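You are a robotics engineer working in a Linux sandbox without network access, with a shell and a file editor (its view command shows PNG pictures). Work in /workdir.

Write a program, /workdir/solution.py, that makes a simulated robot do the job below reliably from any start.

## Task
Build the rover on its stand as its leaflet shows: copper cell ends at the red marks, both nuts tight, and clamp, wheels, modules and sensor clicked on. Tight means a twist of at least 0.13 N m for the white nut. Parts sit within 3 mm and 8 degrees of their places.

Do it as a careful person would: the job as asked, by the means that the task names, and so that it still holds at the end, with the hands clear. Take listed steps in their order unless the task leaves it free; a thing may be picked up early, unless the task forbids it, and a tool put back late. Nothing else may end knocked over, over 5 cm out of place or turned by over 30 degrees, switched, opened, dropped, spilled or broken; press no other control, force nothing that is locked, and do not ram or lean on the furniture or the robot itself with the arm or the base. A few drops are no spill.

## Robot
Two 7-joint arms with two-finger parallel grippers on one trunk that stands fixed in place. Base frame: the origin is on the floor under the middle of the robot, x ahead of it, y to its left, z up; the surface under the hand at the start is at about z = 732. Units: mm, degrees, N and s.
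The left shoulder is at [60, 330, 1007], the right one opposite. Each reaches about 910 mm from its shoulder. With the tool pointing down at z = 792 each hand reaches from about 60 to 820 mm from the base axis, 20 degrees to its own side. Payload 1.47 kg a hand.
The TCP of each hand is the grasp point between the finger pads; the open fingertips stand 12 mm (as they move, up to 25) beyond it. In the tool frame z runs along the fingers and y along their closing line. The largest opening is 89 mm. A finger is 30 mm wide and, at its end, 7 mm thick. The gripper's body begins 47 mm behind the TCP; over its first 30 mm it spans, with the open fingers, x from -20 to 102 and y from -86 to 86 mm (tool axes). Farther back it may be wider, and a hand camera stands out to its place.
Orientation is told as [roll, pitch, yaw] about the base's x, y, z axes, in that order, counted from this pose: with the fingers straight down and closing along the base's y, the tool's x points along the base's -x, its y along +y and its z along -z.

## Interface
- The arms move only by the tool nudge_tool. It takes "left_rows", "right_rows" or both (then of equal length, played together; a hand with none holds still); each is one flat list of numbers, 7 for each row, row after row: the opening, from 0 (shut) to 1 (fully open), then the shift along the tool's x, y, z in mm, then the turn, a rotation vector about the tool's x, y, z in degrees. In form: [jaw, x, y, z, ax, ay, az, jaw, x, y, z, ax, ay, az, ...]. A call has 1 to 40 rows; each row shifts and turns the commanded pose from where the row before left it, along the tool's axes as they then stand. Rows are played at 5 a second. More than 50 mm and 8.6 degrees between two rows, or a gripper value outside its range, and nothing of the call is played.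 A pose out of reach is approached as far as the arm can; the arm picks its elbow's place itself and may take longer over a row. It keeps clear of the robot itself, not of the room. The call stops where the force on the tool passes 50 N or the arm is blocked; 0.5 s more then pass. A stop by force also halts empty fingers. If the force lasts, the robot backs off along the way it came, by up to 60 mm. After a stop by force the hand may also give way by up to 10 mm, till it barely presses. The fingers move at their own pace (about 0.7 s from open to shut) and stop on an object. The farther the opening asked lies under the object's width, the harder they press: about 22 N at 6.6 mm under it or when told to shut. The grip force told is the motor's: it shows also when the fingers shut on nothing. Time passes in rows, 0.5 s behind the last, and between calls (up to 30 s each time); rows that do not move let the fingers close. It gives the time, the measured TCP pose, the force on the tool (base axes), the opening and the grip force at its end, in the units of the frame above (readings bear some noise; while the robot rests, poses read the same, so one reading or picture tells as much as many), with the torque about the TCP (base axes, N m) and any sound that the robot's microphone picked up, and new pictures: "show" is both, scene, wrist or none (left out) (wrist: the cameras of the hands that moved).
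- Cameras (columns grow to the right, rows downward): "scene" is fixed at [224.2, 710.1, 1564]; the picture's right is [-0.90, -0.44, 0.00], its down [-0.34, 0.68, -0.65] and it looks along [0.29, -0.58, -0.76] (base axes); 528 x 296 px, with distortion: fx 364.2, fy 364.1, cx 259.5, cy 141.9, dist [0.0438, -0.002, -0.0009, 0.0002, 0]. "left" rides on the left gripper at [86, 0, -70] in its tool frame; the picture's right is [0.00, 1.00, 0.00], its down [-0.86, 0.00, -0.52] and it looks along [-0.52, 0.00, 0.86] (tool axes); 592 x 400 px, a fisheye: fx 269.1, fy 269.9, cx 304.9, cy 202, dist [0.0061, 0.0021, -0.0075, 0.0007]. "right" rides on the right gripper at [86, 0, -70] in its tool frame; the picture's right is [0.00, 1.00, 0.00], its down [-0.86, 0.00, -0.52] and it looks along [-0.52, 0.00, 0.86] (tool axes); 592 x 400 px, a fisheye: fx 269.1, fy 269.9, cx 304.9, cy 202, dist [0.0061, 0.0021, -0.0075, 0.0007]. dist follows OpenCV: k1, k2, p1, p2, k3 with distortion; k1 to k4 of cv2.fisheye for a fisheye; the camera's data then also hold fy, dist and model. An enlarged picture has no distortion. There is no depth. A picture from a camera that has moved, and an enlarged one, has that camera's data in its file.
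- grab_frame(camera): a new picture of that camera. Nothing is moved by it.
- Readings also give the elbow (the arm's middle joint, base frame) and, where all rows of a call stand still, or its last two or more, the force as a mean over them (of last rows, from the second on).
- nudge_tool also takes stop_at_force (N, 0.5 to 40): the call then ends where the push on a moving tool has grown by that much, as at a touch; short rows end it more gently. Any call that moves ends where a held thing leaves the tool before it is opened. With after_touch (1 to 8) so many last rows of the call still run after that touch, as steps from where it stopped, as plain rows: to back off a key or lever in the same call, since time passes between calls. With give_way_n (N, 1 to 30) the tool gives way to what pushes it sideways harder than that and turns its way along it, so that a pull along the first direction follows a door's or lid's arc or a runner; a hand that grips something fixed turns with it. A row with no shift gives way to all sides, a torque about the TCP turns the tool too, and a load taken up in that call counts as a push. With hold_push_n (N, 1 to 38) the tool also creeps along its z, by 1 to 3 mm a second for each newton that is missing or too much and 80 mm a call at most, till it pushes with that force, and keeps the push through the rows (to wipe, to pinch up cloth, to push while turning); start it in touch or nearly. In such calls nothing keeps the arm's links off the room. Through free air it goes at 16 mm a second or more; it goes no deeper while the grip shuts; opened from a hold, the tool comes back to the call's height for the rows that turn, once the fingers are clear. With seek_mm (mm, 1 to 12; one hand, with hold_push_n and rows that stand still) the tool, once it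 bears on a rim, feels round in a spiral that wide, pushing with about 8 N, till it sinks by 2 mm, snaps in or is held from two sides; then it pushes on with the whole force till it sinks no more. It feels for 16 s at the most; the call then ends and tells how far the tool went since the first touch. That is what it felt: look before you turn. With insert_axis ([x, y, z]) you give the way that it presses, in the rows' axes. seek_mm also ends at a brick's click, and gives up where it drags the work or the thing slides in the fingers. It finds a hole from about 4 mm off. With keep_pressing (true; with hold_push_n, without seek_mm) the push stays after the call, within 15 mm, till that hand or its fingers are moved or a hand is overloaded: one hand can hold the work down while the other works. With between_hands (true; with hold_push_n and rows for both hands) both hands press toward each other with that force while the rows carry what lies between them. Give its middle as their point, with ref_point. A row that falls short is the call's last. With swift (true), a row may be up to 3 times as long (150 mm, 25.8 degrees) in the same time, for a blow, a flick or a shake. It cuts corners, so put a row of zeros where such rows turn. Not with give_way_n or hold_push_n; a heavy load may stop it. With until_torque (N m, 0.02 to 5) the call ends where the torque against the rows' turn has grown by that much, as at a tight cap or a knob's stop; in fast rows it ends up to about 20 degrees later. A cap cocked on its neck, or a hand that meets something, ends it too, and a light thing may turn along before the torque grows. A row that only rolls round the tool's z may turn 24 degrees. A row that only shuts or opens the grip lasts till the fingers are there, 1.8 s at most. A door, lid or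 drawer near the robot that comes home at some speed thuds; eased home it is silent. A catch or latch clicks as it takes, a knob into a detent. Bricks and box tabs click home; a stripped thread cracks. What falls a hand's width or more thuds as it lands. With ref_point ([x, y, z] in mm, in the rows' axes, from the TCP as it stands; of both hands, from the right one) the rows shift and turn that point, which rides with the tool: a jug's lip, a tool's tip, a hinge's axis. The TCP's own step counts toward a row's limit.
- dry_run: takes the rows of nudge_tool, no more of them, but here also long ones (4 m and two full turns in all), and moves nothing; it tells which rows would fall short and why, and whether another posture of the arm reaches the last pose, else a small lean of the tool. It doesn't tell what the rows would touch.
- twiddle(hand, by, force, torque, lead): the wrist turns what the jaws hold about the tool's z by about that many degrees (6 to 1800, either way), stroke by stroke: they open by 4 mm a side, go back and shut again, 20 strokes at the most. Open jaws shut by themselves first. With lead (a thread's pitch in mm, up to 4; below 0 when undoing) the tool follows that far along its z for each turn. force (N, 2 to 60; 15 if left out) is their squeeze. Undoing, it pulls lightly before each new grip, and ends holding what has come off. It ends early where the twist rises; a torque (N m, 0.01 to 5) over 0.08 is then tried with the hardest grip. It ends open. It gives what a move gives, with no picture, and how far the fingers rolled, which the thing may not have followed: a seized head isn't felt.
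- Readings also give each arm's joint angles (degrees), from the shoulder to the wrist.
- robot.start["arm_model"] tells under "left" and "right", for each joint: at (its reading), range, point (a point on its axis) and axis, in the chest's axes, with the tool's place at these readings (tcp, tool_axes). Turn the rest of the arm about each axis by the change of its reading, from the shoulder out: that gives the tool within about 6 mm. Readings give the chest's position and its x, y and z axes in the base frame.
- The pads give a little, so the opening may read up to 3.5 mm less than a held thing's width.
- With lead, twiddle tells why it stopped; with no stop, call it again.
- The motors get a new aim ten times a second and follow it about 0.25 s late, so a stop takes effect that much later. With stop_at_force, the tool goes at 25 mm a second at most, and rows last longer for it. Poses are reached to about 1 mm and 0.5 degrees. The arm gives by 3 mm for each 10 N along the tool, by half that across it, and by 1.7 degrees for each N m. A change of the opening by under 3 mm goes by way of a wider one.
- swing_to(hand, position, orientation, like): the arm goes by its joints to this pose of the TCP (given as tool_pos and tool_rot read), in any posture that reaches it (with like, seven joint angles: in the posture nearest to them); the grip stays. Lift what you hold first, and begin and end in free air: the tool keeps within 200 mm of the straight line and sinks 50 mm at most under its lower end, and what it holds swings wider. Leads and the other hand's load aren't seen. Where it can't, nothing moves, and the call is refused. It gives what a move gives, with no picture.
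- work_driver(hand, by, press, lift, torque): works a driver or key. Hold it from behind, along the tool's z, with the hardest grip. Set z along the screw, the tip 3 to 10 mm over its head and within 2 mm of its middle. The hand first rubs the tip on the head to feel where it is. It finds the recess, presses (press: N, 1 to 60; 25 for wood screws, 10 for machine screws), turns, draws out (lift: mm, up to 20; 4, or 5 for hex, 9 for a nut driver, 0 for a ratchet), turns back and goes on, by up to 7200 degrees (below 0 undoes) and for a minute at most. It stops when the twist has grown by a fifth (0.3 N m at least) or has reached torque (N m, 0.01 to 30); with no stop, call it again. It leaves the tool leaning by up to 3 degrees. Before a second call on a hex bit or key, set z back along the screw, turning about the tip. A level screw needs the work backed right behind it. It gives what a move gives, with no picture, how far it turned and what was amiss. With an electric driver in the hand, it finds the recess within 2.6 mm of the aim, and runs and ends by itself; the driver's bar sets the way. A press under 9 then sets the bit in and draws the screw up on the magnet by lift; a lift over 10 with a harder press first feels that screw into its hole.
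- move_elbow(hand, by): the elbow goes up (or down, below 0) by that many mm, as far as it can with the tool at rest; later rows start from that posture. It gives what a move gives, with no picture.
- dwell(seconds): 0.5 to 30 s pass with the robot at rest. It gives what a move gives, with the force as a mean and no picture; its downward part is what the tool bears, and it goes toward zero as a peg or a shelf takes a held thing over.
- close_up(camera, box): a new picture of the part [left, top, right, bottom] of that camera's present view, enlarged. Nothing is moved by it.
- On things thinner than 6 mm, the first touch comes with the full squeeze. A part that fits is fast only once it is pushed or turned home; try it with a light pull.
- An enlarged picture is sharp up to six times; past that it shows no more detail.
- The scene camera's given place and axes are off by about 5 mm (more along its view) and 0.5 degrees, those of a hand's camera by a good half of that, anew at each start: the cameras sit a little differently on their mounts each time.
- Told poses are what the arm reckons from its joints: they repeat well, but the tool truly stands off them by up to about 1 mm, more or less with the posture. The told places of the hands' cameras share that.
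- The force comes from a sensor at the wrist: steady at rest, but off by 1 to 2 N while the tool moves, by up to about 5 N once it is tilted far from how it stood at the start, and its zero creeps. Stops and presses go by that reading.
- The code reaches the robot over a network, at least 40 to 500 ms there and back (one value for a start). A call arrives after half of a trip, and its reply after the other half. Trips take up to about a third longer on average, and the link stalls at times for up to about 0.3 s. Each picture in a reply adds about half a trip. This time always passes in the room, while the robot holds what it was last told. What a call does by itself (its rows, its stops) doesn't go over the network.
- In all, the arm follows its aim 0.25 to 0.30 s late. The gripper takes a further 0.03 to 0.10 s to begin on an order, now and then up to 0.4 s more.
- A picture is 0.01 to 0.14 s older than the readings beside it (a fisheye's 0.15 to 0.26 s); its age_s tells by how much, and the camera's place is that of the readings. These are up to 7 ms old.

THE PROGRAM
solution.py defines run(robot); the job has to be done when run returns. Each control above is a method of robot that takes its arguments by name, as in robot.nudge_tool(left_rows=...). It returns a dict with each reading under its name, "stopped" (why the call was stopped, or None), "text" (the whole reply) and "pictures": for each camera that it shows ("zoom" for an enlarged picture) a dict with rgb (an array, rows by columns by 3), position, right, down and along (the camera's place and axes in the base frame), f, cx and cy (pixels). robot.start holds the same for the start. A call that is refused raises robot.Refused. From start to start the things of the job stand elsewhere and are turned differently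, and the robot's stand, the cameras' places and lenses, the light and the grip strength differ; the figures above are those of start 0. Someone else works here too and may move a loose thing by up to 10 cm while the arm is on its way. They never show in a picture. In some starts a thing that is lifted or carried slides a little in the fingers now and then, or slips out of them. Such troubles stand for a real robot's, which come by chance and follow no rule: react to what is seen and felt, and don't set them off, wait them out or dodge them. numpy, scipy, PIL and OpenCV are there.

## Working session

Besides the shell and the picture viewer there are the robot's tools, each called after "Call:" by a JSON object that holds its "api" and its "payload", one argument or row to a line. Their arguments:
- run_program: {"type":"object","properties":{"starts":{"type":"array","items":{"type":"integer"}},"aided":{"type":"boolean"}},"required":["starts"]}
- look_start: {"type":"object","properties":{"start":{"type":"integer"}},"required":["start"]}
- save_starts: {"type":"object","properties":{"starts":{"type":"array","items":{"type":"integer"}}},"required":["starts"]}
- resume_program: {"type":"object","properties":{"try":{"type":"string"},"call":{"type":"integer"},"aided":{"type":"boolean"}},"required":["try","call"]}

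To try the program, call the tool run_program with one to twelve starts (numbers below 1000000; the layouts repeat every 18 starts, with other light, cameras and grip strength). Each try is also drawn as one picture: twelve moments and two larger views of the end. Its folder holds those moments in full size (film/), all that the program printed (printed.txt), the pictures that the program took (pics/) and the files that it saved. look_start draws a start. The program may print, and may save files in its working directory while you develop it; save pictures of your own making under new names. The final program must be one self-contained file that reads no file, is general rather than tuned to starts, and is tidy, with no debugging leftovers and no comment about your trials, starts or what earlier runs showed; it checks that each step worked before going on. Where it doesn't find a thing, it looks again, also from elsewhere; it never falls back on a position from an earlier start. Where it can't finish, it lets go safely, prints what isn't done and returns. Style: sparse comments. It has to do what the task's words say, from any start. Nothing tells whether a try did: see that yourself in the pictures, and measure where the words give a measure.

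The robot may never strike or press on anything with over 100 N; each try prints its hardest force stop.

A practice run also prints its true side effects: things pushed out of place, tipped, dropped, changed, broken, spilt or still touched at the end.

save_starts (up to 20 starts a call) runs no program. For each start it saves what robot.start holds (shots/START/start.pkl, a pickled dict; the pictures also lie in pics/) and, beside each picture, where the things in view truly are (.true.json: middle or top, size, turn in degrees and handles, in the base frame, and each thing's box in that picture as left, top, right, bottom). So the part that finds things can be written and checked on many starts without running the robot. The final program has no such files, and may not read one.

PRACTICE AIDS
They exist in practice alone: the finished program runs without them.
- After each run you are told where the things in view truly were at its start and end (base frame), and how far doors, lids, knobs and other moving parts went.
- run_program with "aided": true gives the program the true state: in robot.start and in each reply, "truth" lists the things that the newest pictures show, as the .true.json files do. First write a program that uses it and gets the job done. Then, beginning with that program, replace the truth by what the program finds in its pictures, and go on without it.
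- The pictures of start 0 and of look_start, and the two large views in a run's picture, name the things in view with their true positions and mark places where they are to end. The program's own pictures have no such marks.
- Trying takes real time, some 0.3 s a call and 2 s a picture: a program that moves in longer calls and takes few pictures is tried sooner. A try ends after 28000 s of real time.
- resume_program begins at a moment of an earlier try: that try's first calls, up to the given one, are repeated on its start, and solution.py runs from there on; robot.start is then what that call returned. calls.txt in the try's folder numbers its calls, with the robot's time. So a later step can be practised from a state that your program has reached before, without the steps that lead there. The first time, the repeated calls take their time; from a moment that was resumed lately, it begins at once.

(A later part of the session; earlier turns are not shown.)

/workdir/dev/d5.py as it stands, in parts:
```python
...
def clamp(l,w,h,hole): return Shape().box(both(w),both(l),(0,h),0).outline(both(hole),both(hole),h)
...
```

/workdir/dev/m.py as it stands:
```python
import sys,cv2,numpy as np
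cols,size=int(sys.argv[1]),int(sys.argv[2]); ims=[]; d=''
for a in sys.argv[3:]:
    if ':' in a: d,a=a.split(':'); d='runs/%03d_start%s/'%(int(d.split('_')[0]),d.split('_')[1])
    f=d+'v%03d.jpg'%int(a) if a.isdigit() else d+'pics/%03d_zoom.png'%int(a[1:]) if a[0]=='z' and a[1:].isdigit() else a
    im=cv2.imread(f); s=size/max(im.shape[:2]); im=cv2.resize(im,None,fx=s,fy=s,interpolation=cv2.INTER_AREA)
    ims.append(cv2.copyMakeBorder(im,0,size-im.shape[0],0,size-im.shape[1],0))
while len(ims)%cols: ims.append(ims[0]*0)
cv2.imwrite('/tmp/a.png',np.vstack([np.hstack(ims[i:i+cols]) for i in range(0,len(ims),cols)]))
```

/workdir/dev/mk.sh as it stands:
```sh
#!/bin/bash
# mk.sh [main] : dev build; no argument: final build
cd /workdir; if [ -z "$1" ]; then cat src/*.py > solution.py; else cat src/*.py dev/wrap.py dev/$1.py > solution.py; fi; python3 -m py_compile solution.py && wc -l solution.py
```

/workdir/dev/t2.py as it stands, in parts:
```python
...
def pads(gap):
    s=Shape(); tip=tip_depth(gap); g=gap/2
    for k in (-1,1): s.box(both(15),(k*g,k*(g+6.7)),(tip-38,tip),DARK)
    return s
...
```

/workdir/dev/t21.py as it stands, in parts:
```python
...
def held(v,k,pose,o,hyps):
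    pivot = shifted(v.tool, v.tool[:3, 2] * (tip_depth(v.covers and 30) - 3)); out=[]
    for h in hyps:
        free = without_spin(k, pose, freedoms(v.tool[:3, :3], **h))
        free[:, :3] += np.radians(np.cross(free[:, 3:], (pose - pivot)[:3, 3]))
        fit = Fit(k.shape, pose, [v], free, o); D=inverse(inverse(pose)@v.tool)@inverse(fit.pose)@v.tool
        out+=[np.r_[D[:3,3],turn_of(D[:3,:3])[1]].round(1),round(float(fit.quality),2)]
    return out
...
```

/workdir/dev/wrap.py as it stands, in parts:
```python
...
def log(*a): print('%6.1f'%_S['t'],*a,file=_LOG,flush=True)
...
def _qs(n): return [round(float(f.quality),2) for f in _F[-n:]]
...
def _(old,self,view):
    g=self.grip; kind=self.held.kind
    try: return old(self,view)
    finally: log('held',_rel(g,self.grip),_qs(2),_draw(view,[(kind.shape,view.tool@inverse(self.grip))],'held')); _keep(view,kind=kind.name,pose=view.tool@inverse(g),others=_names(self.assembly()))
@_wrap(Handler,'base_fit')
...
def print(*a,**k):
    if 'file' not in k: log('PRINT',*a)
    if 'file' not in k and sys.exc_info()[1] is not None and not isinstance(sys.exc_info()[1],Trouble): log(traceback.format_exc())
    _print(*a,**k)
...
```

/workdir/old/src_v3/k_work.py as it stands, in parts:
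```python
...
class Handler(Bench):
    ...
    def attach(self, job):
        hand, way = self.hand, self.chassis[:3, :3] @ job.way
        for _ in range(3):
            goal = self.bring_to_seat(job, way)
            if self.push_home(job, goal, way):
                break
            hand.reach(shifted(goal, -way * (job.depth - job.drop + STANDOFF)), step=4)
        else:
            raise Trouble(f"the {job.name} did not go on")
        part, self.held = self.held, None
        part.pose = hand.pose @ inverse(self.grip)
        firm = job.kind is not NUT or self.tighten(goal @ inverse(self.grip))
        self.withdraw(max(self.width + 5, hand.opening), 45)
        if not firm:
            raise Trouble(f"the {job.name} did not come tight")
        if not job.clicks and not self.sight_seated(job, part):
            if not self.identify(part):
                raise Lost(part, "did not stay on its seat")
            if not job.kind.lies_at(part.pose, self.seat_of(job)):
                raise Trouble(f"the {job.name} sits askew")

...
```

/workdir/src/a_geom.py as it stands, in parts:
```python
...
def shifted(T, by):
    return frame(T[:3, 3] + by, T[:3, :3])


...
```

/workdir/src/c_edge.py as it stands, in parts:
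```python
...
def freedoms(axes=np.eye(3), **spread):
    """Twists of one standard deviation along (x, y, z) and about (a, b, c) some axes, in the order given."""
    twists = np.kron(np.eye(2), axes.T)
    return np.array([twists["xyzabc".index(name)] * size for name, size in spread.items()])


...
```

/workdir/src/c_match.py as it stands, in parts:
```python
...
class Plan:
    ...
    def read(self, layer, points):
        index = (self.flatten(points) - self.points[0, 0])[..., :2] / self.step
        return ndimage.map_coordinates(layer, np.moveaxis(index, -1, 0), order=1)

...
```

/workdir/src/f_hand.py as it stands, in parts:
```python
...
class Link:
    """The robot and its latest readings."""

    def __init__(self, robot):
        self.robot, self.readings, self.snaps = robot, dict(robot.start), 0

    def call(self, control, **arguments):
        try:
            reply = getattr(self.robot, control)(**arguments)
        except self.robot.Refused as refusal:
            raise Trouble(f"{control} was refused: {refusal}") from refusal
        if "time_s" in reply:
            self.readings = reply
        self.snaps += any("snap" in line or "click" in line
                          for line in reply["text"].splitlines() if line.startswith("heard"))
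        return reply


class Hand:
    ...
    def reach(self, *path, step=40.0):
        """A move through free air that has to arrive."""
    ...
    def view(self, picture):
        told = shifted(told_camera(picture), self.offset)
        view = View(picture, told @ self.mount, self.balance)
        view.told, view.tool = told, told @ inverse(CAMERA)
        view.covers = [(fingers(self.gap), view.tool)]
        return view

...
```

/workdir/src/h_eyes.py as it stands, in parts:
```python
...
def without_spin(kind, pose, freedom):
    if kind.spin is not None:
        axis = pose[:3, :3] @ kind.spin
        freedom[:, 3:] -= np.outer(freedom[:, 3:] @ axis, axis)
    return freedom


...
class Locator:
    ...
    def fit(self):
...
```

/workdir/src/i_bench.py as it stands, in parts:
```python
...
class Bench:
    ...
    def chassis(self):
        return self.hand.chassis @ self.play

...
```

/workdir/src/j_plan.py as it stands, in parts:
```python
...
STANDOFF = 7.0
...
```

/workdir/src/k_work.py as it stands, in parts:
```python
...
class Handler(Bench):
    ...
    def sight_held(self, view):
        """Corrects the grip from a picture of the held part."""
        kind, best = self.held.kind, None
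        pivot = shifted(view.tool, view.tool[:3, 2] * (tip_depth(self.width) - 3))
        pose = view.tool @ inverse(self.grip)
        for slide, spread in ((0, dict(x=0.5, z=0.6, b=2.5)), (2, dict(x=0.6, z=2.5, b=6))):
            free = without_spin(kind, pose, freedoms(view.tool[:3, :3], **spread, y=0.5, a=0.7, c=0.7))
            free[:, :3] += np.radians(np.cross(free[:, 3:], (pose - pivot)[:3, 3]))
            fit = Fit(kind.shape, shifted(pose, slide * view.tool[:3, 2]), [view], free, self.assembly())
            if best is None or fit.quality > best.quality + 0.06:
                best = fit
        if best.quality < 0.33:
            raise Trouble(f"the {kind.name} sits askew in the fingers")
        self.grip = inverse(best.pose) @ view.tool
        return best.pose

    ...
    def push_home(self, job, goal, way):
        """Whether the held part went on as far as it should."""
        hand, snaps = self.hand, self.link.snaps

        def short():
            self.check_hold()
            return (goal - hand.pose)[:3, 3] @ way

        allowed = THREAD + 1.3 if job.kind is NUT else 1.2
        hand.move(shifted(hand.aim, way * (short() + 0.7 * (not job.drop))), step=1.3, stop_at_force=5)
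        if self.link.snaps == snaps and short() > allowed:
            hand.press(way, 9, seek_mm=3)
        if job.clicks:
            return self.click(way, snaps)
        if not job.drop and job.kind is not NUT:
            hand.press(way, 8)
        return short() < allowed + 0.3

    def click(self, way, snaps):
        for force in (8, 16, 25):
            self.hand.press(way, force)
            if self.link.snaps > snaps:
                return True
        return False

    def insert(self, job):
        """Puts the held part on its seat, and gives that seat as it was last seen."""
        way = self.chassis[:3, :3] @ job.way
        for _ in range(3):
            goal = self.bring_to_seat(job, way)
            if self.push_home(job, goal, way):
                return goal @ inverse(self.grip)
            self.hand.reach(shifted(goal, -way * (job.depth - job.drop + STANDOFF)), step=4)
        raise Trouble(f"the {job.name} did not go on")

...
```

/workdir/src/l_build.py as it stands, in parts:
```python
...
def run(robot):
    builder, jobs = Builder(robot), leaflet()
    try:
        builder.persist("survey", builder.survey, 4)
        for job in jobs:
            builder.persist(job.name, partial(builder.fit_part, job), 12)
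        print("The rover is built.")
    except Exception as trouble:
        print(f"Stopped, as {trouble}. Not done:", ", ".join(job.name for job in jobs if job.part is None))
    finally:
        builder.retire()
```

```bash
cd /workdir; cat dev/ed.py; python3 - <<'E'
exec(open('dev/ed.py').read())
def rep(path,a,b):
    s=open(path).read(); assert s.count(a)==1,(path,a,s.count(a)); open(path,'w').write(s.replace(a,b))
K='src/k_work.py'
rep(K,'''        """Corrects the grip from a picture of the held part."""
        kind, best = self.held.kind, None
''','''        """Corrects the grip from a picture of the held part, which may have slid down or swung between the pads."""
        kind, fits = self.held.kind, []
''')
rep(K,'''        for slide, spread in ((0, dict(x=0.5, z=0.6, b=2.5)), (2, dict(x=0.6, z=2.5, b=6))):
            free = without_spin(kind, pose, freedoms(view.tool[:3, :3], **spread, y=0.5, a=0.7, c=0.7))
''','''        for slide, x, z, b, handicap in ((0, 0.5, 0.6, 2.5, 0), (3, 0.3, 0.8, 1.5, 0.02), (6.5, 0.3, 0.8, 1.5, 0.02),
                                         (2, 0.6, 2.5, 6, 0.06)):
            free = without_spin(kind, pose, freedoms(view.tool[:3, :3], x=x, z=z, b=b, y=0.5, a=0.7, c=0.7))
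''')
rep(K,'''            if best is None or fit.quality > best.quality + 0.06:
                best = fit
        if best.quality < 0.33:''','''            fits.append((fit.quality - handicap, fit))
        best = max(fits, key=lambda pair: pair[0])[1]
        if best.quality < 0.33:''')
rep(K,'''        if job.clicks:
            return self.click(way, snaps)
''','''        if job.clicks:
            entered = self.link.snaps > snaps or short() < allowed + 1.5
            return entered and self.click(way, snaps)
''')
rep(K,'''        for force in (8, 16, 25):
''','''        """Whether the held part clicks. A harder push could lever a motor out from under the clamp."""
        for force in (8, 13):
''')
rep(K,'''        way = self.chassis[:3, :3] @ job.way
        for _ in range(3):''','''        hand, way = self.hand, self.chassis[:3, :3] @ job.way
        for _ in range(3):''')
rep(K,'''            self.hand.reach(shifted(goal, -way * (job.depth - job.drop + STANDOFF)), step=4)
''','''            back = job.depth - job.drop + STANDOFF + (hand.aim - goal)[:3, 3] @ way
            hand.reach(shifted(hand.aim, -way * back), step=4)
''')
F='src/f_hand.py'
rep(F,'''        self.robot, self.readings, self.snaps = robot, dict(robot.start), 0
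''','''        self.robot, self.readings, self.snaps, self.pops = robot, dict(robot.start), 0, 0
''')
rep(F,'''        self.snaps += any("snap" in line or "click" in line
                          for line in reply["text"].splitlines() if line.startswith("heard"))
''','''        heard = " ".join(line for line in reply["text"].splitlines() if line.startswith("heard"))
        self.snaps += "snap" in heard or "click" in heard
        self.pops += "pop" in heard
''')
rep(F,'''    """The robot and its latest readings."""''','''    """The robot, its latest readings, and how often parts were heard to snap on or pop off."""''')
rep('src/l_build.py','''        print("The rover is built.")
''','''        print("All parts were put on, but one was heard to come off." if builder.link.pops else "The rover is built.")
''')
E
sed -i 's/_qs(2),_draw(view,\[(kind.shape,view.tool@inverse(self.grip))\]/_qs(4),_draw(view,[(kind.shape,view.tool@inverse(self.grip))]/' dev/wrap.py
grep -c "_qs(4)" dev/wrap.py; awk 'length>120{print FILENAME": "FNR": "length}' src/*.py
python3 - <<'E'
import glob,re
import numpy as np
# how short were click jobs at the time of the first plain press, when no snap had come yet?
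for f in sorted(glob.glob('/workdir/runs/02[0-5]_start*/log.txt')):
    L=open(f).read().split('\n'); job=''
    for i,l in enumerate(L):
        if '=====' in l: job=l.split('=====')[1].split('#')[0].strip()
        if 'PUSHED' in l and (job in('clamp','driver','controller','sensor') or 'wheel' in job):
            j=i
            while 'lined' not in L[j]: j-=1
            blk=L[j+1:i]
            if any('seek' in b and 'snap' not in b for b in blk) and not 'snap' in blk[0]:
                print(f[14:26],job); [print('   ',b[:170]) for b in L[j:i+1]]
E
```

```text
def sub(path, old, new, count=1):
    path='/workdir/'+path
    s=open(path).read()
    assert s.count(old)>=1, (path, old)
    assert count!=1 or s.count(old)==1, ('ambiguous', path, old)
    open(path,'w').write(s.replace(old,new))
def between(path, start, end, new):
    """replace from start marker up to (not including) end marker; end None = end of file"""
    path='/workdir/'+path
    s=open(path).read(); i=s.index(start); j=len(s) if end is None else s.index(end,i+len(start))
    open(path,'w').write(s[:i]+new+s[j:])
1
```

```bash
cd /workdir; cp -r src old/src_v7; dev/mk.sh full
```

```text
2512 solution.py
```

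Call:
{"api": "run_program", "payload": {
  "starts": [92,101,102,103,104,105,106,107,108,109,110,111]
}}

```text
start 92: the program ran to its end; ended at 1369 s after 529 calls; force stops 0; side effects: none; picture: runs/026_start92/film.png
truly, at the start (base frame, mm): gear motor middle [634.0, 120.0, 749.0], turned -73.0 degrees; gear motor middle [529.0, 121.0, 749.0], turned -13.0 degrees; battery holder middle [401.0, 27.0, 739.0], turned -165.0 degrees; dry cell middle [422.0, -15.0, 739.0], turned -74.0 degrees; dry cell middle [419.0, -136.0, 744.0], turned -90.0 degrees; dry cell middle [450.0, -179.0, 742.0], turned 54.0 degrees; dry cell middle [391.0, -235.0, 739.0], turned 28.0 degrees; deck board middle [682.0, -81.0, 747.0], turned -88.0 degrees; motor clamp middle [471.0, 20.0, 736.0], turned -5.0 degrees; rover wheel middle [414.0, 127.0, 740.0], turned 119.0 degrees; rover wheel middle [567.0, 236.0, 740.0], turned -66.0 degrees; white nut middle [451.0, -268.0, 739.0], turned 41.0 degrees; white nut middle [496.0, -307.0, 739.0], turned -78.0 degrees; driver module middle [575.0, -222.0, 742.0], turned -111.0 degrees; controller module middle [507.0, -252.0, 739.0], turned 124.0 degrees; range sensor middle [633.0, -283.0, 746.0], turned -157.0 degrees
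truly, at the end (base frame, mm): gear motor middle [510.0, 1.0, 769.0], turned -90.0 degrees; gear motor middle [591.0, 2.0, 769.0], turned -90.0 degrees; battery holder middle [551.0, -75.0, 765.0], turned 91.0 degrees; dry cell middle [551.0, -49.0, 769.0], turned -89.0 degrees; dry cell middle [552.0, -66.0, 769.0], turned 91.0 degrees; dry cell middle [552.0, -84.0, 769.0], turned -89.0 degrees; deck board middle [551.0, -86.0, 787.0], turned -90.0 degrees; motor clamp middle [551.0, 1.0, 785.0], turned -90.0 degrees; rover wheel middle [495.0, 21.0, 769.0], turned 90.0 degrees; rover wheel middle [606.0, 22.0, 769.0], turned -90.0 degrees; white nut middle [552.0, -126.0, 792.0], turned 70.0 degrees; white nut middle [551.0, -23.0, 792.0], turned -110.0 degrees; driver module middle [551.0, -56.0, 797.0], turned -90.0 degrees; controller module middle [551.0, -90.0, 793.0], turned 90.0 degrees; range sensor middle [551.0, -154.0, 800.0], turned -89.0 degrees; gel tub middle [398.0, -395.0, 749.0], turned -90.0 degrees
left motor: the motor is not where it was
cell 4: the cell slipped out of the fingers
The rover is built.
t 1369.0 calls 529 cpu 157

start 101: the program ran to its end; ended at 1540 s after 509 calls; force stops 0; side effects: none; picture: runs/026_start101/film.png
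truly, at the start (base frame, mm): gear motor middle [666.0, 364.0, 749.0], turned -12.0 degrees; gear motor middle [743.0, 245.0, 749.0], turned -137.0 degrees; battery holder middle [470.0, 149.0, 739.0], turned -87.0 degrees; dry cell middle [471.0, 73.0, 744.0], turned -90.0 degrees; dry cell middle [471.0, 33.0, 744.0], turned -90.0 degrees; dry cell middle [471.0, -3.0, 744.0], turned -90.0 degrees; dry cell middle [471.0, -43.0, 744.0], turned -90.0 degrees; deck board middle [731.0, 91.0, 747.0], turned -93.0 degrees; motor clamp middle [570.0, 240.0, 736.0], turned 94.0 degrees; rover wheel middle [445.0, 318.0, 740.0], turned 58.0 degrees; rover wheel middle [553.0, 336.0, 740.0], turned -143.0 degrees; white nut middle [446.0, -142.0, 739.0], turned -166.0 degrees; white nut middle [627.0, -35.0, 739.0], turned -122.0 degrees; driver module middle [619.0, -115.0, 742.0], turned 53.0 degrees; controller module middle [540.0, -51.0, 739.0], turned -143.0 degrees; range sensor middle [736.0, -131.0, 746.0], turned 96.0 degrees
truly, at the end (base frame, mm): gear motor middle [641.0, 152.0, 769.0], turned -90.0 degrees; gear motor middle [559.0, 151.0, 769.0], turned -89.0 degrees; battery holder middle [601.0, 75.0, 765.0], turned -89.0 degrees; deck board middle [602.0, 63.0, 787.0], turned -89.0 degrees; motor clamp middle [600.0, 151.0, 785.0], turned 91.0 degrees; rover wheel middle [544.0, 171.0, 769.0], turned 91.0 degrees; rover wheel middle [656.0, 172.0, 769.0], turned 90.0 degrees; white nut middle [601.0, 127.0, 792.0], turned -137.0 degrees; white nut middle [602.0, 24.0, 792.0], turned -169.0 degrees; driver module middle [602.0, 93.0, 797.0], turned -89.0 degrees; controller module middle [602.0, 59.0, 794.0], turned 91.0 degrees; range sensor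 middle [603.0, -5.0, 800.0], turned -89.0 degrees; gel tub middle [448.0, -245.0, 749.0], turned -90.0 degrees; spray cap middle [506.0, -245.0, 743.0], turned -90.0 degrees; key brush middle [558.0, -245.0, 768.0], turned -90.0 degrees; cleaning caddy middle [574.0, -405.0, 744.0], turned -90.0 degrees
controller: the fingers did not close on the controller
controller: the controller is not where it was
The rover is built.
t 1539.4 calls 509 cpu 103

start 102: the program ran to its end; ended at 1390 s after 514 calls; force stops 0; side effects: none; picture: runs/026_start102/film.png
truly, at the start (base frame, mm): gear motor middle [534.0, 215.0, 749.0], turned -10.0 degrees; gear motor middle [599.0, 259.0, 749.0], turned 1.0 degrees; battery holder middle [393.0, 94.0, 739.0], turned -19.0 degrees; dry cell middle [368.0, 21.0, 744.0], turned -90.0 degrees; dry cell middle [371.0, -17.0, 744.0], turned -90.0 degrees; dry cell middle [371.0, -53.0, 744.0], turned -90.0 degrees; dry cell middle [348.0, -149.0, 739.0], turned -141.0 degrees; deck board middle [614.0, 34.0, 747.0], turned -83.0 degrees; motor clamp middle [418.0, 192.0, 736.0], turned -107.0 degrees; rover wheel middle [341.0, 269.0, 740.0], turned 75.0 degrees; rover wheel middle [435.0, 272.0, 740.0], turned -151.0 degrees; white nut middle [461.0, -147.0, 739.0], turned -20.0 degrees; white nut middle [402.0, -159.0, 739.0], turned -94.0 degrees; driver module middle [554.0, -97.0, 742.0], turned -58.0 degrees; controller module middle [441.0, -77.0, 739.0], turned -54.0 degrees; range sensor middle [421.0, -220.0, 746.0], turned 74.0 degrees
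truly, at the end (base frame, mm): gear motor middle [459.0, 100.0, 769.0], turned -89.0 degrees; gear motor middle [541.0, 102.0, 769.0], turned -89.0 degrees; battery holder middle [501.0, 25.0, 765.0], turned -89.0 degrees; dry cell middle [501.0, 52.0, 769.0], turned -89.0 degrees; dry cell middle [502.0, -1.0, 769.0], turned 91.0 degrees; deck board middle [502.0, 14.0, 787.0], turned -89.0 degrees; motor clamp middle [500.0, 101.0, 785.0], turned -89.0 degrees; rover wheel middle [444.0, 120.0, 769.0], turned 91.0 degrees; rover wheel middle [555.0, 122.0, 769.0], turned 91.0 degrees; white nut middle [500.0, 77.0, 792.0], turned 12.0 degrees; white nut middle [502.0, -26.0, 792.0], turned -66.0 degrees; driver module middle [501.0, 44.0, 797.0], turned 92.0 degrees; controller module middle [502.0, 10.0, 794.0], turned -88.0 degrees; range sensor middle [503.0, -54.0, 800.0], turned -89.0 degrees; key brush middle [458.0, -295.0, 768.0], turned -90.0 degrees; gel tub middle [348.0, -295.0, 749.0], turned -90.0 degrees
The rover is built.
t 1389.6 calls 514 cpu 181

start 103: the program ran to its end; ended at 1661 s after 561 calls; force stops 0; side effects: none; picture: runs/026_start103/film.png
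truly, at the start (base frame, mm): gear motor middle [600.0, 177.0, 749.0], turned -64.0 degrees; gear motor middle [621.0, 92.0, 749.0], turned -27.0 degrees; battery holder middle [358.0, 75.0, 739.0], turned 65.0 degrees; dry cell middle [371.0, -77.0, 744.0], turned -90.0 degrees; dry cell middle [423.0, -160.0, 739.0], turned -3.0 degrees; dry cell middle [371.0, -153.0, 744.0], turned -90.0 degrees; dry cell middle [395.0, -272.0, 739.0], turned 48.0 degrees; deck board middle [596.0, -47.0, 745.0], turned -85.0 degrees; motor clamp middle [430.0, 73.0, 736.0], turned -7.0 degrees; rover wheel middle [353.0, 196.0, 740.0], turned 37.0 degrees; rover wheel middle [516.0, 200.0, 740.0], turned 97.0 degrees; white nut middle [307.0, -248.0, 739.0], turned -114.0 degrees; white nut middle [527.0, -354.0, 737.0], turned -172.0 degrees; driver module middle [625.0, -197.0, 742.0], turned 68.0 degrees; controller module middle [570.0, -184.0, 739.0], turned -20.0 degrees; range sensor middle [653.0, -256.0, 746.0], turned -40.0 degrees
truly, at the end (base frame, mm): gear motor middle [459.0, 1.0, 769.0], turned -89.0 degrees; gear motor middle [541.0, 2.0, 769.0], turned -89.0 degrees; battery holder middle [501.0, -75.0, 765.0], turned 91.0 degrees; dry cell middle [501.0, -49.0, 769.0], turned -90.0 degrees; dry cell middle [502.0, -84.0, 769.0], turned -89.0 degrees; dry cell middle [501.0, -66.0, 769.0], turned 90.0 degrees; dry cell middle [502.0, -101.0, 769.0], turned 91.0 degrees; deck board middle [502.0, -86.0, 787.0], turned -89.0 degrees; motor clamp middle [500.0, 1.0, 785.0], turned -89.0 degrees; rover wheel middle [556.0, 22.0, 769.0], turned -89.0 degrees; white nut middle [501.0, -23.0, 792.0], turned -163.0 degrees; white nut middle [502.0, -126.0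, 792.0], turned -112.0 degrees; driver module middle [501.0, -56.0, 797.0], turned -89.0 degrees; controller module middle [502.0, -90.0, 793.0], turned 90.0 degrees; range sensor middle [502.0, -154.0, 800.0], turned -90.0 degrees; key brush middle [458.0, -395.0, 768.0], turned -90.0 degrees
right wheel: the fingers did not close on the wheel
right wheel: the wheel is not where it was
deck: the deck slipped out of the fingers
The rover is built.
t 1661.3 calls 561 cpu 219

start 104: the program ran to its end; ended at 1366 s after 485 calls; force stops 0; side effects: none; picture: runs/026_start104/film.png
truly, at the start (base frame, mm): gear motor middle [468.0, 20.0, 749.0], turned -68.0 degrees; gear motor middle [659.0, 214.0, 749.0], turned 12.0 degrees; battery holder middle [689.0, 129.0, 739.0], turned -13.0 degrees; dry cell middle [471.0, -77.0, 744.0], turned -90.0 degrees; dry cell middle [471.0, -117.0, 744.0], turned -90.0 degrees; dry cell middle [415.0, -189.0, 739.0], turned -108.0 degrees; dry cell middle [496.0, -276.0, 739.0], turned -124.0 degrees; deck board middle [741.0, -148.0, 743.0], turned -93.0 degrees; motor clamp middle [533.0, 15.0, 736.0], turned 9.0 degrees; rover wheel middle [480.0, 147.0, 740.0], turned -10.0 degrees; rover wheel middle [569.0, 159.0, 740.0], turned 91.0 degrees; white nut middle [465.0, -326.0, 739.0], turned 128.0 degrees; white nut middle [511.0, -333.0, 738.0], turned -42.0 degrees; driver module middle [580.0, -236.0, 742.0], turned 142.0 degrees; controller module middle [730.0, -305.0, 739.0], turned -48.0 degrees; range sensor middle [579.0, -181.0, 746.0], turned -93.0 degrees
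truly, at the end (base frame, mm): gear motor middle [560.0, 2.0, 769.0], turned -90.0 degrees; gear motor middle [642.0, 2.0, 769.0], turned -90.0 degrees; battery holder middle [602.0, -74.0, 765.0], turned 90.0 degrees; dry cell middle [601.0, -48.0, 769.0], turned -90.0 degrees; dry cell middle [601.0, -65.0, 769.0], turned 91.0 degrees; dry cell middle [602.0, -100.0, 769.0], turned 91.0 degrees; dry cell middle [602.0, -83.0, 769.0], turned -90.0 degrees; deck board middle [602.0, -86.0, 787.0], turned -90.0 degrees; motor clamp middle [601.0, 2.0, 785.0], turned 91.0 degrees; rover wheel middle [545.0, 22.0, 769.0], turned -90.0 degrees; rover wheel middle [657.0, 22.0, 769.0], turned 90.0 degrees; white nut middle [601.0, -22.0, 792.0], turned 81.0 degrees; white nut middle [602.0, -125.0, 792.0], turned -104.0 degrees; driver module middle [602.0, -56.0, 797.0], turned -90.0 degrees; controller module middle [602.0, -90.0, 793.0], turned -90.0 degrees; range sensor middle [602.0, -154.0, 800.0], turned -90.0 degrees
clamp: the clamp has shifted
clamp: the clamp is not where it was
The rover is built.
t 1365.7 calls 485 cpu 116

start 105: the program ran to its end; ended at 1264 s after 476 calls; force stops 0; side effects: none; picture: runs/026_start105/film.png
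truly, at the start (base frame, mm): gear motor middle [779.0, 176.0, 749.0], turned 92.0 degrees; gear motor middle [705.0, 260.0, 749.0], turned 48.0 degrees; battery holder middle [539.0, 109.0, 739.0], turned -162.0 degrees; dry cell middle [458.0, -5.0, 739.0], turned 161.0 degrees; dry cell middle [521.0, -17.0, 744.0], turned -90.0 degrees; dry cell middle [476.0, -69.0, 739.0], turned -115.0 degrees; dry cell middle [610.0, -164.0, 739.0], turned -19.0 degrees; deck board middle [775.0, -12.0, 745.0], turned -94.0 degrees; motor clamp middle [459.0, 198.0, 736.0], turned 179.0 degrees; rover wheel middle [520.0, 284.0, 740.0], turned -25.0 degrees; rover wheel middle [562.0, 198.0, 740.0], turned 78.0 degrees; white nut middle [568.0, -107.0, 739.0], turned 86.0 degrees; white nut middle [517.0, -180.0, 739.0], turned 95.0 degrees; driver module middle [625.0, -108.0, 742.0], turned 86.0 degrees; controller module middle [741.0, -183.0, 739.0], turned 94.0 degrees; range sensor middle [724.0, -143.0, 746.0], turned -97.0 degrees
truly, at the end (base frame, mm): gear motor middle [609.0, 100.0, 769.0], turned -89.0 degrees; gear motor middle [691.0, 102.0, 769.0], turned -89.0 degrees; battery holder middle [651.0, 25.0, 765.0], turned 91.0 degrees; dry cell middle [651.0, 51.0, 769.0], turned -89.0 degrees; dry cell middle [652.0, -1.0, 769.0], turned 91.0 degrees; deck board middle [651.0, 13.0, 787.0], turned -90.0 degrees; motor clamp middle [650.0, 101.0, 785.0], turned -89.0 degrees; rover wheel middle [705.0, 122.0, 769.0], turned 91.0 degrees; rover wheel middle [594.0, 120.0, 769.0], turned 91.0 degrees; white nut middle [651.0, 77.0, 792.0], turned 42.0 degrees; white nut middle [652.0, -26.0, 792.0], turned 122.0 degrees; driver module middle [651.0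, 43.0, 797.0], turned 90.0 degrees; controller module middle [651.0, 9.0, 793.0], turned 91.0 degrees; range sensor middle [651.0, -55.0, 800.0], turned -90.0 degrees; gel tub middle [498.0, -295.0, 749.0], turned -90.0 degrees; spray cap middle [556.0, -295.0, 743.0], turned -90.0 degrees
The rover is built.
t 1264.1 calls 476 cpu 105

start 106: the program ran to its end; ended at 1278 s after 475 calls; force stops 0; side effects: none; picture: runs/026_start106/film.png
truly, at the start (base frame, mm): gear motor middle [406.0, 114.0, 749.0], turned -40.0 degrees; gear motor middle [684.0, 370.0, 749.0], turned 4.0 degrees; battery holder middle [588.0, 260.0, 739.0], turned 117.0 degrees; dry cell middle [462.0, 234.0, 739.0], turned 48.0 degrees; dry cell middle [332.0, 47.0, 742.0], turned -66.0 degrees; dry cell middle [371.0, -3.0, 744.0], turned -90.0 degrees; dry cell middle [371.0, -43.0, 744.0], turned -90.0 degrees; deck board middle [609.0, 82.0, 747.0], turned -86.0 degrees; motor clamp middle [348.0, 195.0, 736.0], turned 88.0 degrees; rover wheel middle [311.0, 352.0, 740.0], turned 49.0 degrees; rover wheel middle [457.0, 318.0, 740.0], turned -170.0 degrees; white nut middle [343.0, -85.0, 739.0], turned -177.0 degrees; white nut middle [516.0, -144.0, 739.0], turned -115.0 degrees; driver module middle [503.0, -84.0, 742.0], turned -45.0 degrees; controller module middle [353.0, -140.0, 739.0], turned -50.0 degrees; range sensor middle [638.0, -66.0, 746.0], turned -52.0 degrees
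truly, at the end (base frame, mm): gear motor middle [461.0, 152.0, 769.0], turned -90.0 degrees; gear motor middle [542.0, 152.0, 769.0], turned -90.0 degrees; battery holder middle [501.0, 76.0, 765.0], turned -90.0 degrees; dry cell middle [501.0, 50.0, 769.0], turned 90.0 degrees; dry cell middle [501.0, 102.0, 769.0], turned -90.0 degrees; deck board middle [501.0, 64.0, 787.0], turned -90.0 degrees; motor clamp middle [501.0, 152.0, 785.0], turned 90.0 degrees; rover wheel middle [446.0, 172.0, 769.0], turned 90.0 degrees; rover wheel middle [557.0, 172.0, 769.0], turned -90.0 degrees; white nut middle [501.0, 128.0, 792.0], turned -72.0 degrees; white nut middle [501.0, 25.0, 792.0], turned -86.0 degrees; driver module middle [502.0, 94.0, 797.0], turned 90.0 degrees; controller module middle [501.0, 60.0, 793.0], turned -90.0 degrees; range sensor middle [501.0, -4.0, 800.0], turned -90.0 degrees; cleaning caddy middle [474.0, -405.0, 744.0], turned -90.0 degrees; key brush middle [458.0, -245.0, 768.0], turned -90.0 degrees
The rover is built.
t 1278.1 calls 475 cpu 100

start 107: the program ran to its end; ended at 1318 s after 495 calls; force stops 0; side effects: none; picture: runs/026_start107/film.png
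truly, at the start (base frame, mm): gear motor middle [600.0, 69.0, 749.0], turned 37.0 degrees; gear motor middle [574.0, 148.0, 749.0], turned -73.0 degrees; battery holder middle [348.0, 27.0, 739.0], turned -83.0 degrees; dry cell middle [391.0, -56.0, 743.0], turned 131.0 degrees; dry cell middle [309.0, -173.0, 739.0], turned -46.0 degrees; dry cell middle [371.0, -153.0, 744.0], turned -90.0 degrees; dry cell middle [371.0, -193.0, 744.0], turned -90.0 degrees; deck board middle [616.0, -150.0, 743.0], turned -80.0 degrees; motor clamp middle [455.0, 109.0, 736.0], turned 109.0 degrees; rover wheel middle [398.0, 190.0, 740.0], turned 150.0 degrees; rover wheel middle [500.0, 178.0, 740.0], turned 5.0 degrees; white nut middle [343.0, -312.0, 739.0], turned 151.0 degrees; white nut middle [488.0, -294.0, 739.0], turned -101.0 degrees; driver module middle [431.0, -216.0, 742.0], turned 91.0 degrees; controller module middle [576.0, -274.0, 739.0], turned -1.0 degrees; range sensor middle [487.0, -213.0, 746.0], turned -80.0 degrees
truly, at the end (base frame, mm): gear motor middle [460.0, 1.0, 769.0], turned -90.0 degrees; gear motor middle [542.0, 2.0, 769.0], turned -90.0 degrees; battery holder middle [501.0, -74.0, 765.0], turned 91.0 degrees; dry cell middle [501.0, -83.0, 769.0], turned -89.0 degrees; dry cell middle [502.0, -100.0, 769.0], turned 91.0 degrees; dry cell middle [501.0, -66.0, 769.0], turned 91.0 degrees; dry cell middle [501.0, -48.0, 769.0], turned -89.0 degrees; deck board middle [501.0, -87.0, 787.0], turned -90.0 degrees; motor clamp middle [501.0, 1.0, 785.0], turned 90.0 degrees; rover wheel middle [445.0, 21.0, 769.0], turned 90.0 degrees; rover wheel middle [557.0, 22.0, 769.0], turned 90.0 degrees; white nut middle [502.0, -126.0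, 792.0], turned 88.0 degrees; white nut middle [501.0, -23.0, 792.0], turned 163.0 degrees; driver module middle [501.0, -57.0, 797.0], turned 90.0 degrees; controller module middle [501.0, -91.0, 793.0], turned 92.0 degrees; range sensor middle [501.0, -155.0, 800.0], turned -90.0 degrees
holder: the holder has shifted
holder: the holder is not where it was
The rover is built.
t 1318.1 calls 495 cpu 147

start 108: the program ran to its end; ended at 1269 s after 477 calls; force stops 0; side effects: none; picture: runs/026_start108/film.png
truly, at the start (base frame, mm): gear motor middle [579.0, 280.0, 749.0], turned -159.0 degrees; gear motor middle [543.0, 374.0, 749.0], turned 53.0 degrees; battery holder middle [380.0, 161.0, 739.0], turned -162.0 degrees; dry cell middle [371.0, 73.0, 744.0], turned -90.0 degrees; dry cell middle [368.0, 35.0, 744.0], turned -90.0 degrees; dry cell middle [371.0, -3.0, 744.0], turned -90.0 degrees; dry cell middle [371.0, -43.0, 744.0], turned -90.0 degrees; deck board middle [622.0, 89.0, 747.0], turned -100.0 degrees; motor clamp middle [400.0, 241.0, 736.0], turned -83.0 degrees; rover wheel middle [332.0, 334.0, 740.0], turned 50.0 degrees; rover wheel middle [448.0, 317.0, 740.0], turned -141.0 degrees; white nut middle [366.0, -89.0, 739.0], turned -171.0 degrees; white nut middle [359.0, -143.0, 739.0], turned -110.0 degrees; driver module middle [484.0, -73.0, 742.0], turned 24.0 degrees; controller module middle [634.0, -138.0, 739.0], turned 133.0 degrees; range sensor middle [613.0, -54.0, 746.0], turned -62.0 degrees
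truly, at the end (base frame, mm): gear motor middle [540.0, 152.0, 769.0], turned -89.0 degrees; gear motor middle [459.0, 150.0, 769.0], turned -89.0 degrees; battery holder middle [501.0, 75.0, 765.0], turned -89.0 degrees; dry cell middle [502.0, 49.0, 769.0], turned 91.0 degrees; dry cell middle [502.0, 66.0, 769.0], turned -89.0 degrees; dry cell middle [501.0, 84.0, 769.0], turned 91.0 degrees; dry cell middle [501.0, 102.0, 769.0], turned -89.0 degrees; deck board middle [502.0, 63.0, 787.0], turned -89.0 degrees; motor clamp middle [500.0, 151.0, 785.0], turned -89.0 degrees; rover wheel middle [444.0, 170.0, 769.0], turned 91.0 degrees; rover wheel middle [555.0, 172.0, 769.0], turned -89.0 degrees; white nut middle [500.0, 127.0, 792.0], turned 99.0 degrees; white nut middle [502.0, 24.0, 792.0], turned -80.0 degrees; driver module middle [501.0, 93.0, 797.0], turned -89.0 degrees; controller module middle [502.0, 59.0, 793.0], turned -89.0 degrees; range sensor middle [503.0, -5.0, 800.0], turned -89.0 degrees
right motor: the motor slipped out of the fingers
The rover is built.
t 1268.7 calls 477 cpu 117

start 109: the program ran to its end; ended at 1223 s after 476 calls; force stops 0; side effects: none; picture: runs/026_start109/film.png
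truly, at the start (base frame, mm): gear motor middle [676.0, 108.0, 749.0], turned -23.0 degrees; gear motor middle [707.0, 184.0, 749.0], turned 82.0 degrees; battery holder middle [484.0, -10.0, 739.0], turned 151.0 degrees; dry cell middle [471.0, -77.0, 744.0], turned -90.0 degrees; dry cell middle [471.0, -117.0, 744.0], turned -90.0 degrees; dry cell middle [483.0, -171.0, 746.0], turned 178.0 degrees; dry cell middle [427.0, -212.0, 739.0], turned 120.0 degrees; deck board middle [741.0, -100.0, 747.0], turned -88.0 degrees; motor clamp middle [482.0, 78.0, 736.0], turned -117.0 degrees; rover wheel middle [462.0, 212.0, 740.0], turned -143.0 degrees; rover wheel middle [586.0, 131.0, 740.0], turned -71.0 degrees; white nut middle [430.0, -279.0, 739.0], turned -144.0 degrees; white nut middle [583.0, -270.0, 739.0], turned -173.0 degrees; driver module middle [563.0, -205.0, 742.0], turned -166.0 degrees; controller module middle [674.0, -224.0, 739.0], turned 71.0 degrees; range sensor middle [779.0, -288.0, 746.0], turned 178.0 degrees
truly, at the end (base frame, mm): gear motor middle [641.0, 2.0, 769.0], turned -89.0 degrees; gear motor middle [559.0, 1.0, 769.0], turned -89.0 degrees; battery holder middle [601.0, -75.0, 765.0], turned -89.0 degrees; dry cell middle [600.0, -49.0, 769.0], turned -89.0 degrees; dry cell middle [600.0, -65.0, 769.0], turned 91.0 degrees; dry cell middle [601.0, -83.0, 769.0], turned -89.0 degrees; dry cell middle [601.0, -101.0, 769.0], turned 91.0 degrees; deck board middle [601.0, -86.0, 787.0], turned -89.0 degrees; motor clamp middle [600.0, 1.0, 785.0], turned -90.0 degrees; rover wheel middle [544.0, 21.0, 769.0], turned -89.0 degrees; rover wheel middle [655.0, 22.0, 769.0], turned 91.0 degrees; white nut middle [602.0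, -126.0, 792.0], turned -83.0 degrees; white nut middle [601.0, -23.0, 792.0], turned -142.0 degrees; driver module middle [601.0, -56.0, 797.0], turned 91.0 degrees; controller module middle [602.0, -90.0, 793.0], turned -89.0 degrees; range sensor middle [602.0, -154.0, 800.0], turned -90.0 degrees
right motor: the motor slipped out of the fingers
The rover is built.
t 1222.5 calls 476 cpu 111

start 110: the program ran to its end; ended at 1280 s after 477 calls; force stops 0; side effects: none; picture: runs/026_start110/film.png
truly, at the start (base frame, mm): gear motor middle [634.0, 120.0, 749.0], turned -73.0 degrees; gear motor middle [529.0, 121.0, 749.0], turned -13.0 degrees; battery holder middle [401.0, 27.0, 739.0], turned -165.0 degrees; dry cell middle [422.0, -15.0, 739.0], turned -74.0 degrees; dry cell middle [419.0, -136.0, 744.0], turned -90.0 degrees; dry cell middle [450.0, -179.0, 742.0], turned 54.0 degrees; dry cell middle [391.0, -235.0, 739.0], turned 28.0 degrees; deck board middle [682.0, -81.0, 747.0], turned -88.0 degrees; motor clamp middle [471.0, 20.0, 736.0], turned -5.0 degrees; rover wheel middle [414.0, 127.0, 740.0], turned 119.0 degrees; rover wheel middle [567.0, 236.0, 740.0], turned -66.0 degrees; white nut middle [451.0, -268.0, 739.0], turned 41.0 degrees; white nut middle [496.0, -307.0, 739.0], turned -78.0 degrees; driver module middle [575.0, -222.0, 742.0], turned -111.0 degrees; controller module middle [507.0, -252.0, 739.0], turned 124.0 degrees; range sensor middle [633.0, -283.0, 746.0], turned -157.0 degrees
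truly, at the end (base frame, mm): gear motor middle [510.0, 2.0, 769.0], turned -91.0 degrees; gear motor middle [592.0, 2.0, 769.0], turned -89.0 degrees; battery holder middle [551.0, -74.0, 765.0], turned 90.0 degrees; dry cell middle [550.0, -101.0, 769.0], turned 91.0 degrees; dry cell middle [550.0, -65.0, 769.0], turned 90.0 degrees; dry cell middle [551.0, -82.0, 769.0], turned -90.0 degrees; deck board middle [551.0, -87.0, 787.0], turned -90.0 degrees; motor clamp middle [551.0, 2.0, 785.0], turned -90.0 degrees; rover wheel middle [495.0, 22.0, 769.0], turned 89.0 degrees; rover wheel middle [606.0, 22.0, 769.0], turned 91.0 degrees; white nut middle [551.0, -125.0, 792.0], turned 69.0 degrees; white nut middle [551.0, -22.0, 792.0], turned 70.0 degrees; driver module middle [551.0, -57.0, 797.0], turned 90.0 degrees; controller module middle [551.0, -91.0, 793.0], turned 91.0 degrees; range sensor middle [551.0, -155.0, 800.0], turned -89.0 degrees; gel tub middle [398.0, -395.0, 749.0], turned -90.0 degrees
The rover is built.
t 1280.0 calls 477 cpu 78

start 111: the program ran to its end; ended at 1395 s after 486 calls; force stops 0; side effects: none; picture: runs/026_start111/film.png
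truly, at the start (base frame, mm): gear motor middle [551.0, 219.0, 749.0], turned -123.0 degrees; gear motor middle [582.0, 131.0, 749.0], turned 154.0 degrees; battery holder middle [395.0, 62.0, 739.0], turned 124.0 degrees; dry cell middle [321.0, -18.0, 739.0], turned 92.0 degrees; dry cell middle [385.0, -30.0, 746.0], turned -160.0 degrees; dry cell middle [360.0, -83.0, 744.0], turned -109.0 degrees; dry cell middle [367.0, -153.0, 745.0], turned 17.0 degrees; deck board middle [640.0, -17.0, 747.0], turned -96.0 degrees; motor clamp middle [410.0, 143.0, 736.0], turned -101.0 degrees; rover wheel middle [344.0, 246.0, 740.0], turned -19.0 degrees; rover wheel middle [463.0, 216.0, 740.0], turned -129.0 degrees; white nut middle [441.0, -189.0, 739.0], turned 87.0 degrees; white nut middle [482.0, -274.0, 739.0], turned -117.0 degrees; driver module middle [507.0, -146.0, 742.0], turned -157.0 degrees; controller module middle [494.0, -230.0, 739.0], turned 94.0 degrees; range sensor middle [548.0, -198.0, 746.0], turned 8.0 degrees
truly, at the end (base frame, mm): gear motor middle [459.0, 51.0, 769.0], turned -90.0 degrees; gear motor middle [541.0, 51.0, 769.0], turned -89.0 degrees; battery holder middle [501.0, -25.0, 765.0], turned -89.0 degrees; dry cell middle [502.0, -33.0, 769.0], turned -89.0 degrees; dry cell middle [500.0, 2.0, 769.0], turned -89.0 degrees; dry cell middle [501.0, -15.0, 769.0], turned 90.0 degrees; dry cell middle [501.0, -50.0, 769.0], turned 91.0 degrees; deck board middle [501.0, -37.0, 787.0], turned -89.0 degrees; motor clamp middle [500.0, 51.0, 785.0], turned 90.0 degrees; rover wheel middle [444.0, 71.0, 769.0], turned 90.0 degrees; rover wheel middle [555.0, 72.0, 769.0], turned -89.0 degrees; white nut middle [500.0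, 27.0, 792.0], turned 116.0 degrees; white nut middle [501.0, -76.0, 792.0], turned 2.0 degrees; driver module middle [501.0, -7.0, 797.0], turned -89.0 degrees; controller module middle [501.0, -41.0, 793.0], turned 91.0 degrees; range sensor middle [502.0, -105.0, 800.0], turned -89.0 degrees
The rover is built.
t 1395.3 calls 486 cpu 163
```

```bash
cd /workdir; for s in 95 98; do grep "SEATED cell" runs/025_start$s/log.txt | cut -c1-140; done; a=$(grep "SEATED cell [14]" runs/025_start95/log.txt | sed 's/.* v0*//' | tr '\n' ' '); b=$(grep "SEATED cell [14]" runs/025_start98/log.txt | sed 's/.* v0*//' | tr '\n' ' '); echo $a $b; python3 dev/m.py 4 400 25_95:$a 25_98:$b
```

```text
 577.3 SEATED cell 1 [ 0.28  0.33  0.89 -0.98 -0.   -0.01] [0.75] v057
 607.2 SEATED cell 2 [ 0.55 -0.05  1.64 -0.16 -0.    0.01] [0.74] v065
 645.1 SEATED cell 3 [-0.46  0.04  0.87 -0.22 -0.    0.12] [0.82] v073
 684.5 SEATED cell 4 [ 0.4  -0.3   0.13  0.08 -0.   -0.13] [0.82] v080
 552.4 SEATED cell 1 [-0.56  0.06  1.17 -0.04  0.    0.22] [0.73] v063
 588.5 SEATED cell 2 [-0.46 -0.35  0.02 -0.19  0.    0.54] [0.78] v070
 632.0 SEATED cell 3 [-0.51  0.23  1.19 -0.47  0.    0.03] [0.68] v078
 682.1 SEATED cell 4 [ 0.45 -0.3   1.27  0.3   0.   -0.08] [0.76] v085
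57 80 63 85
```

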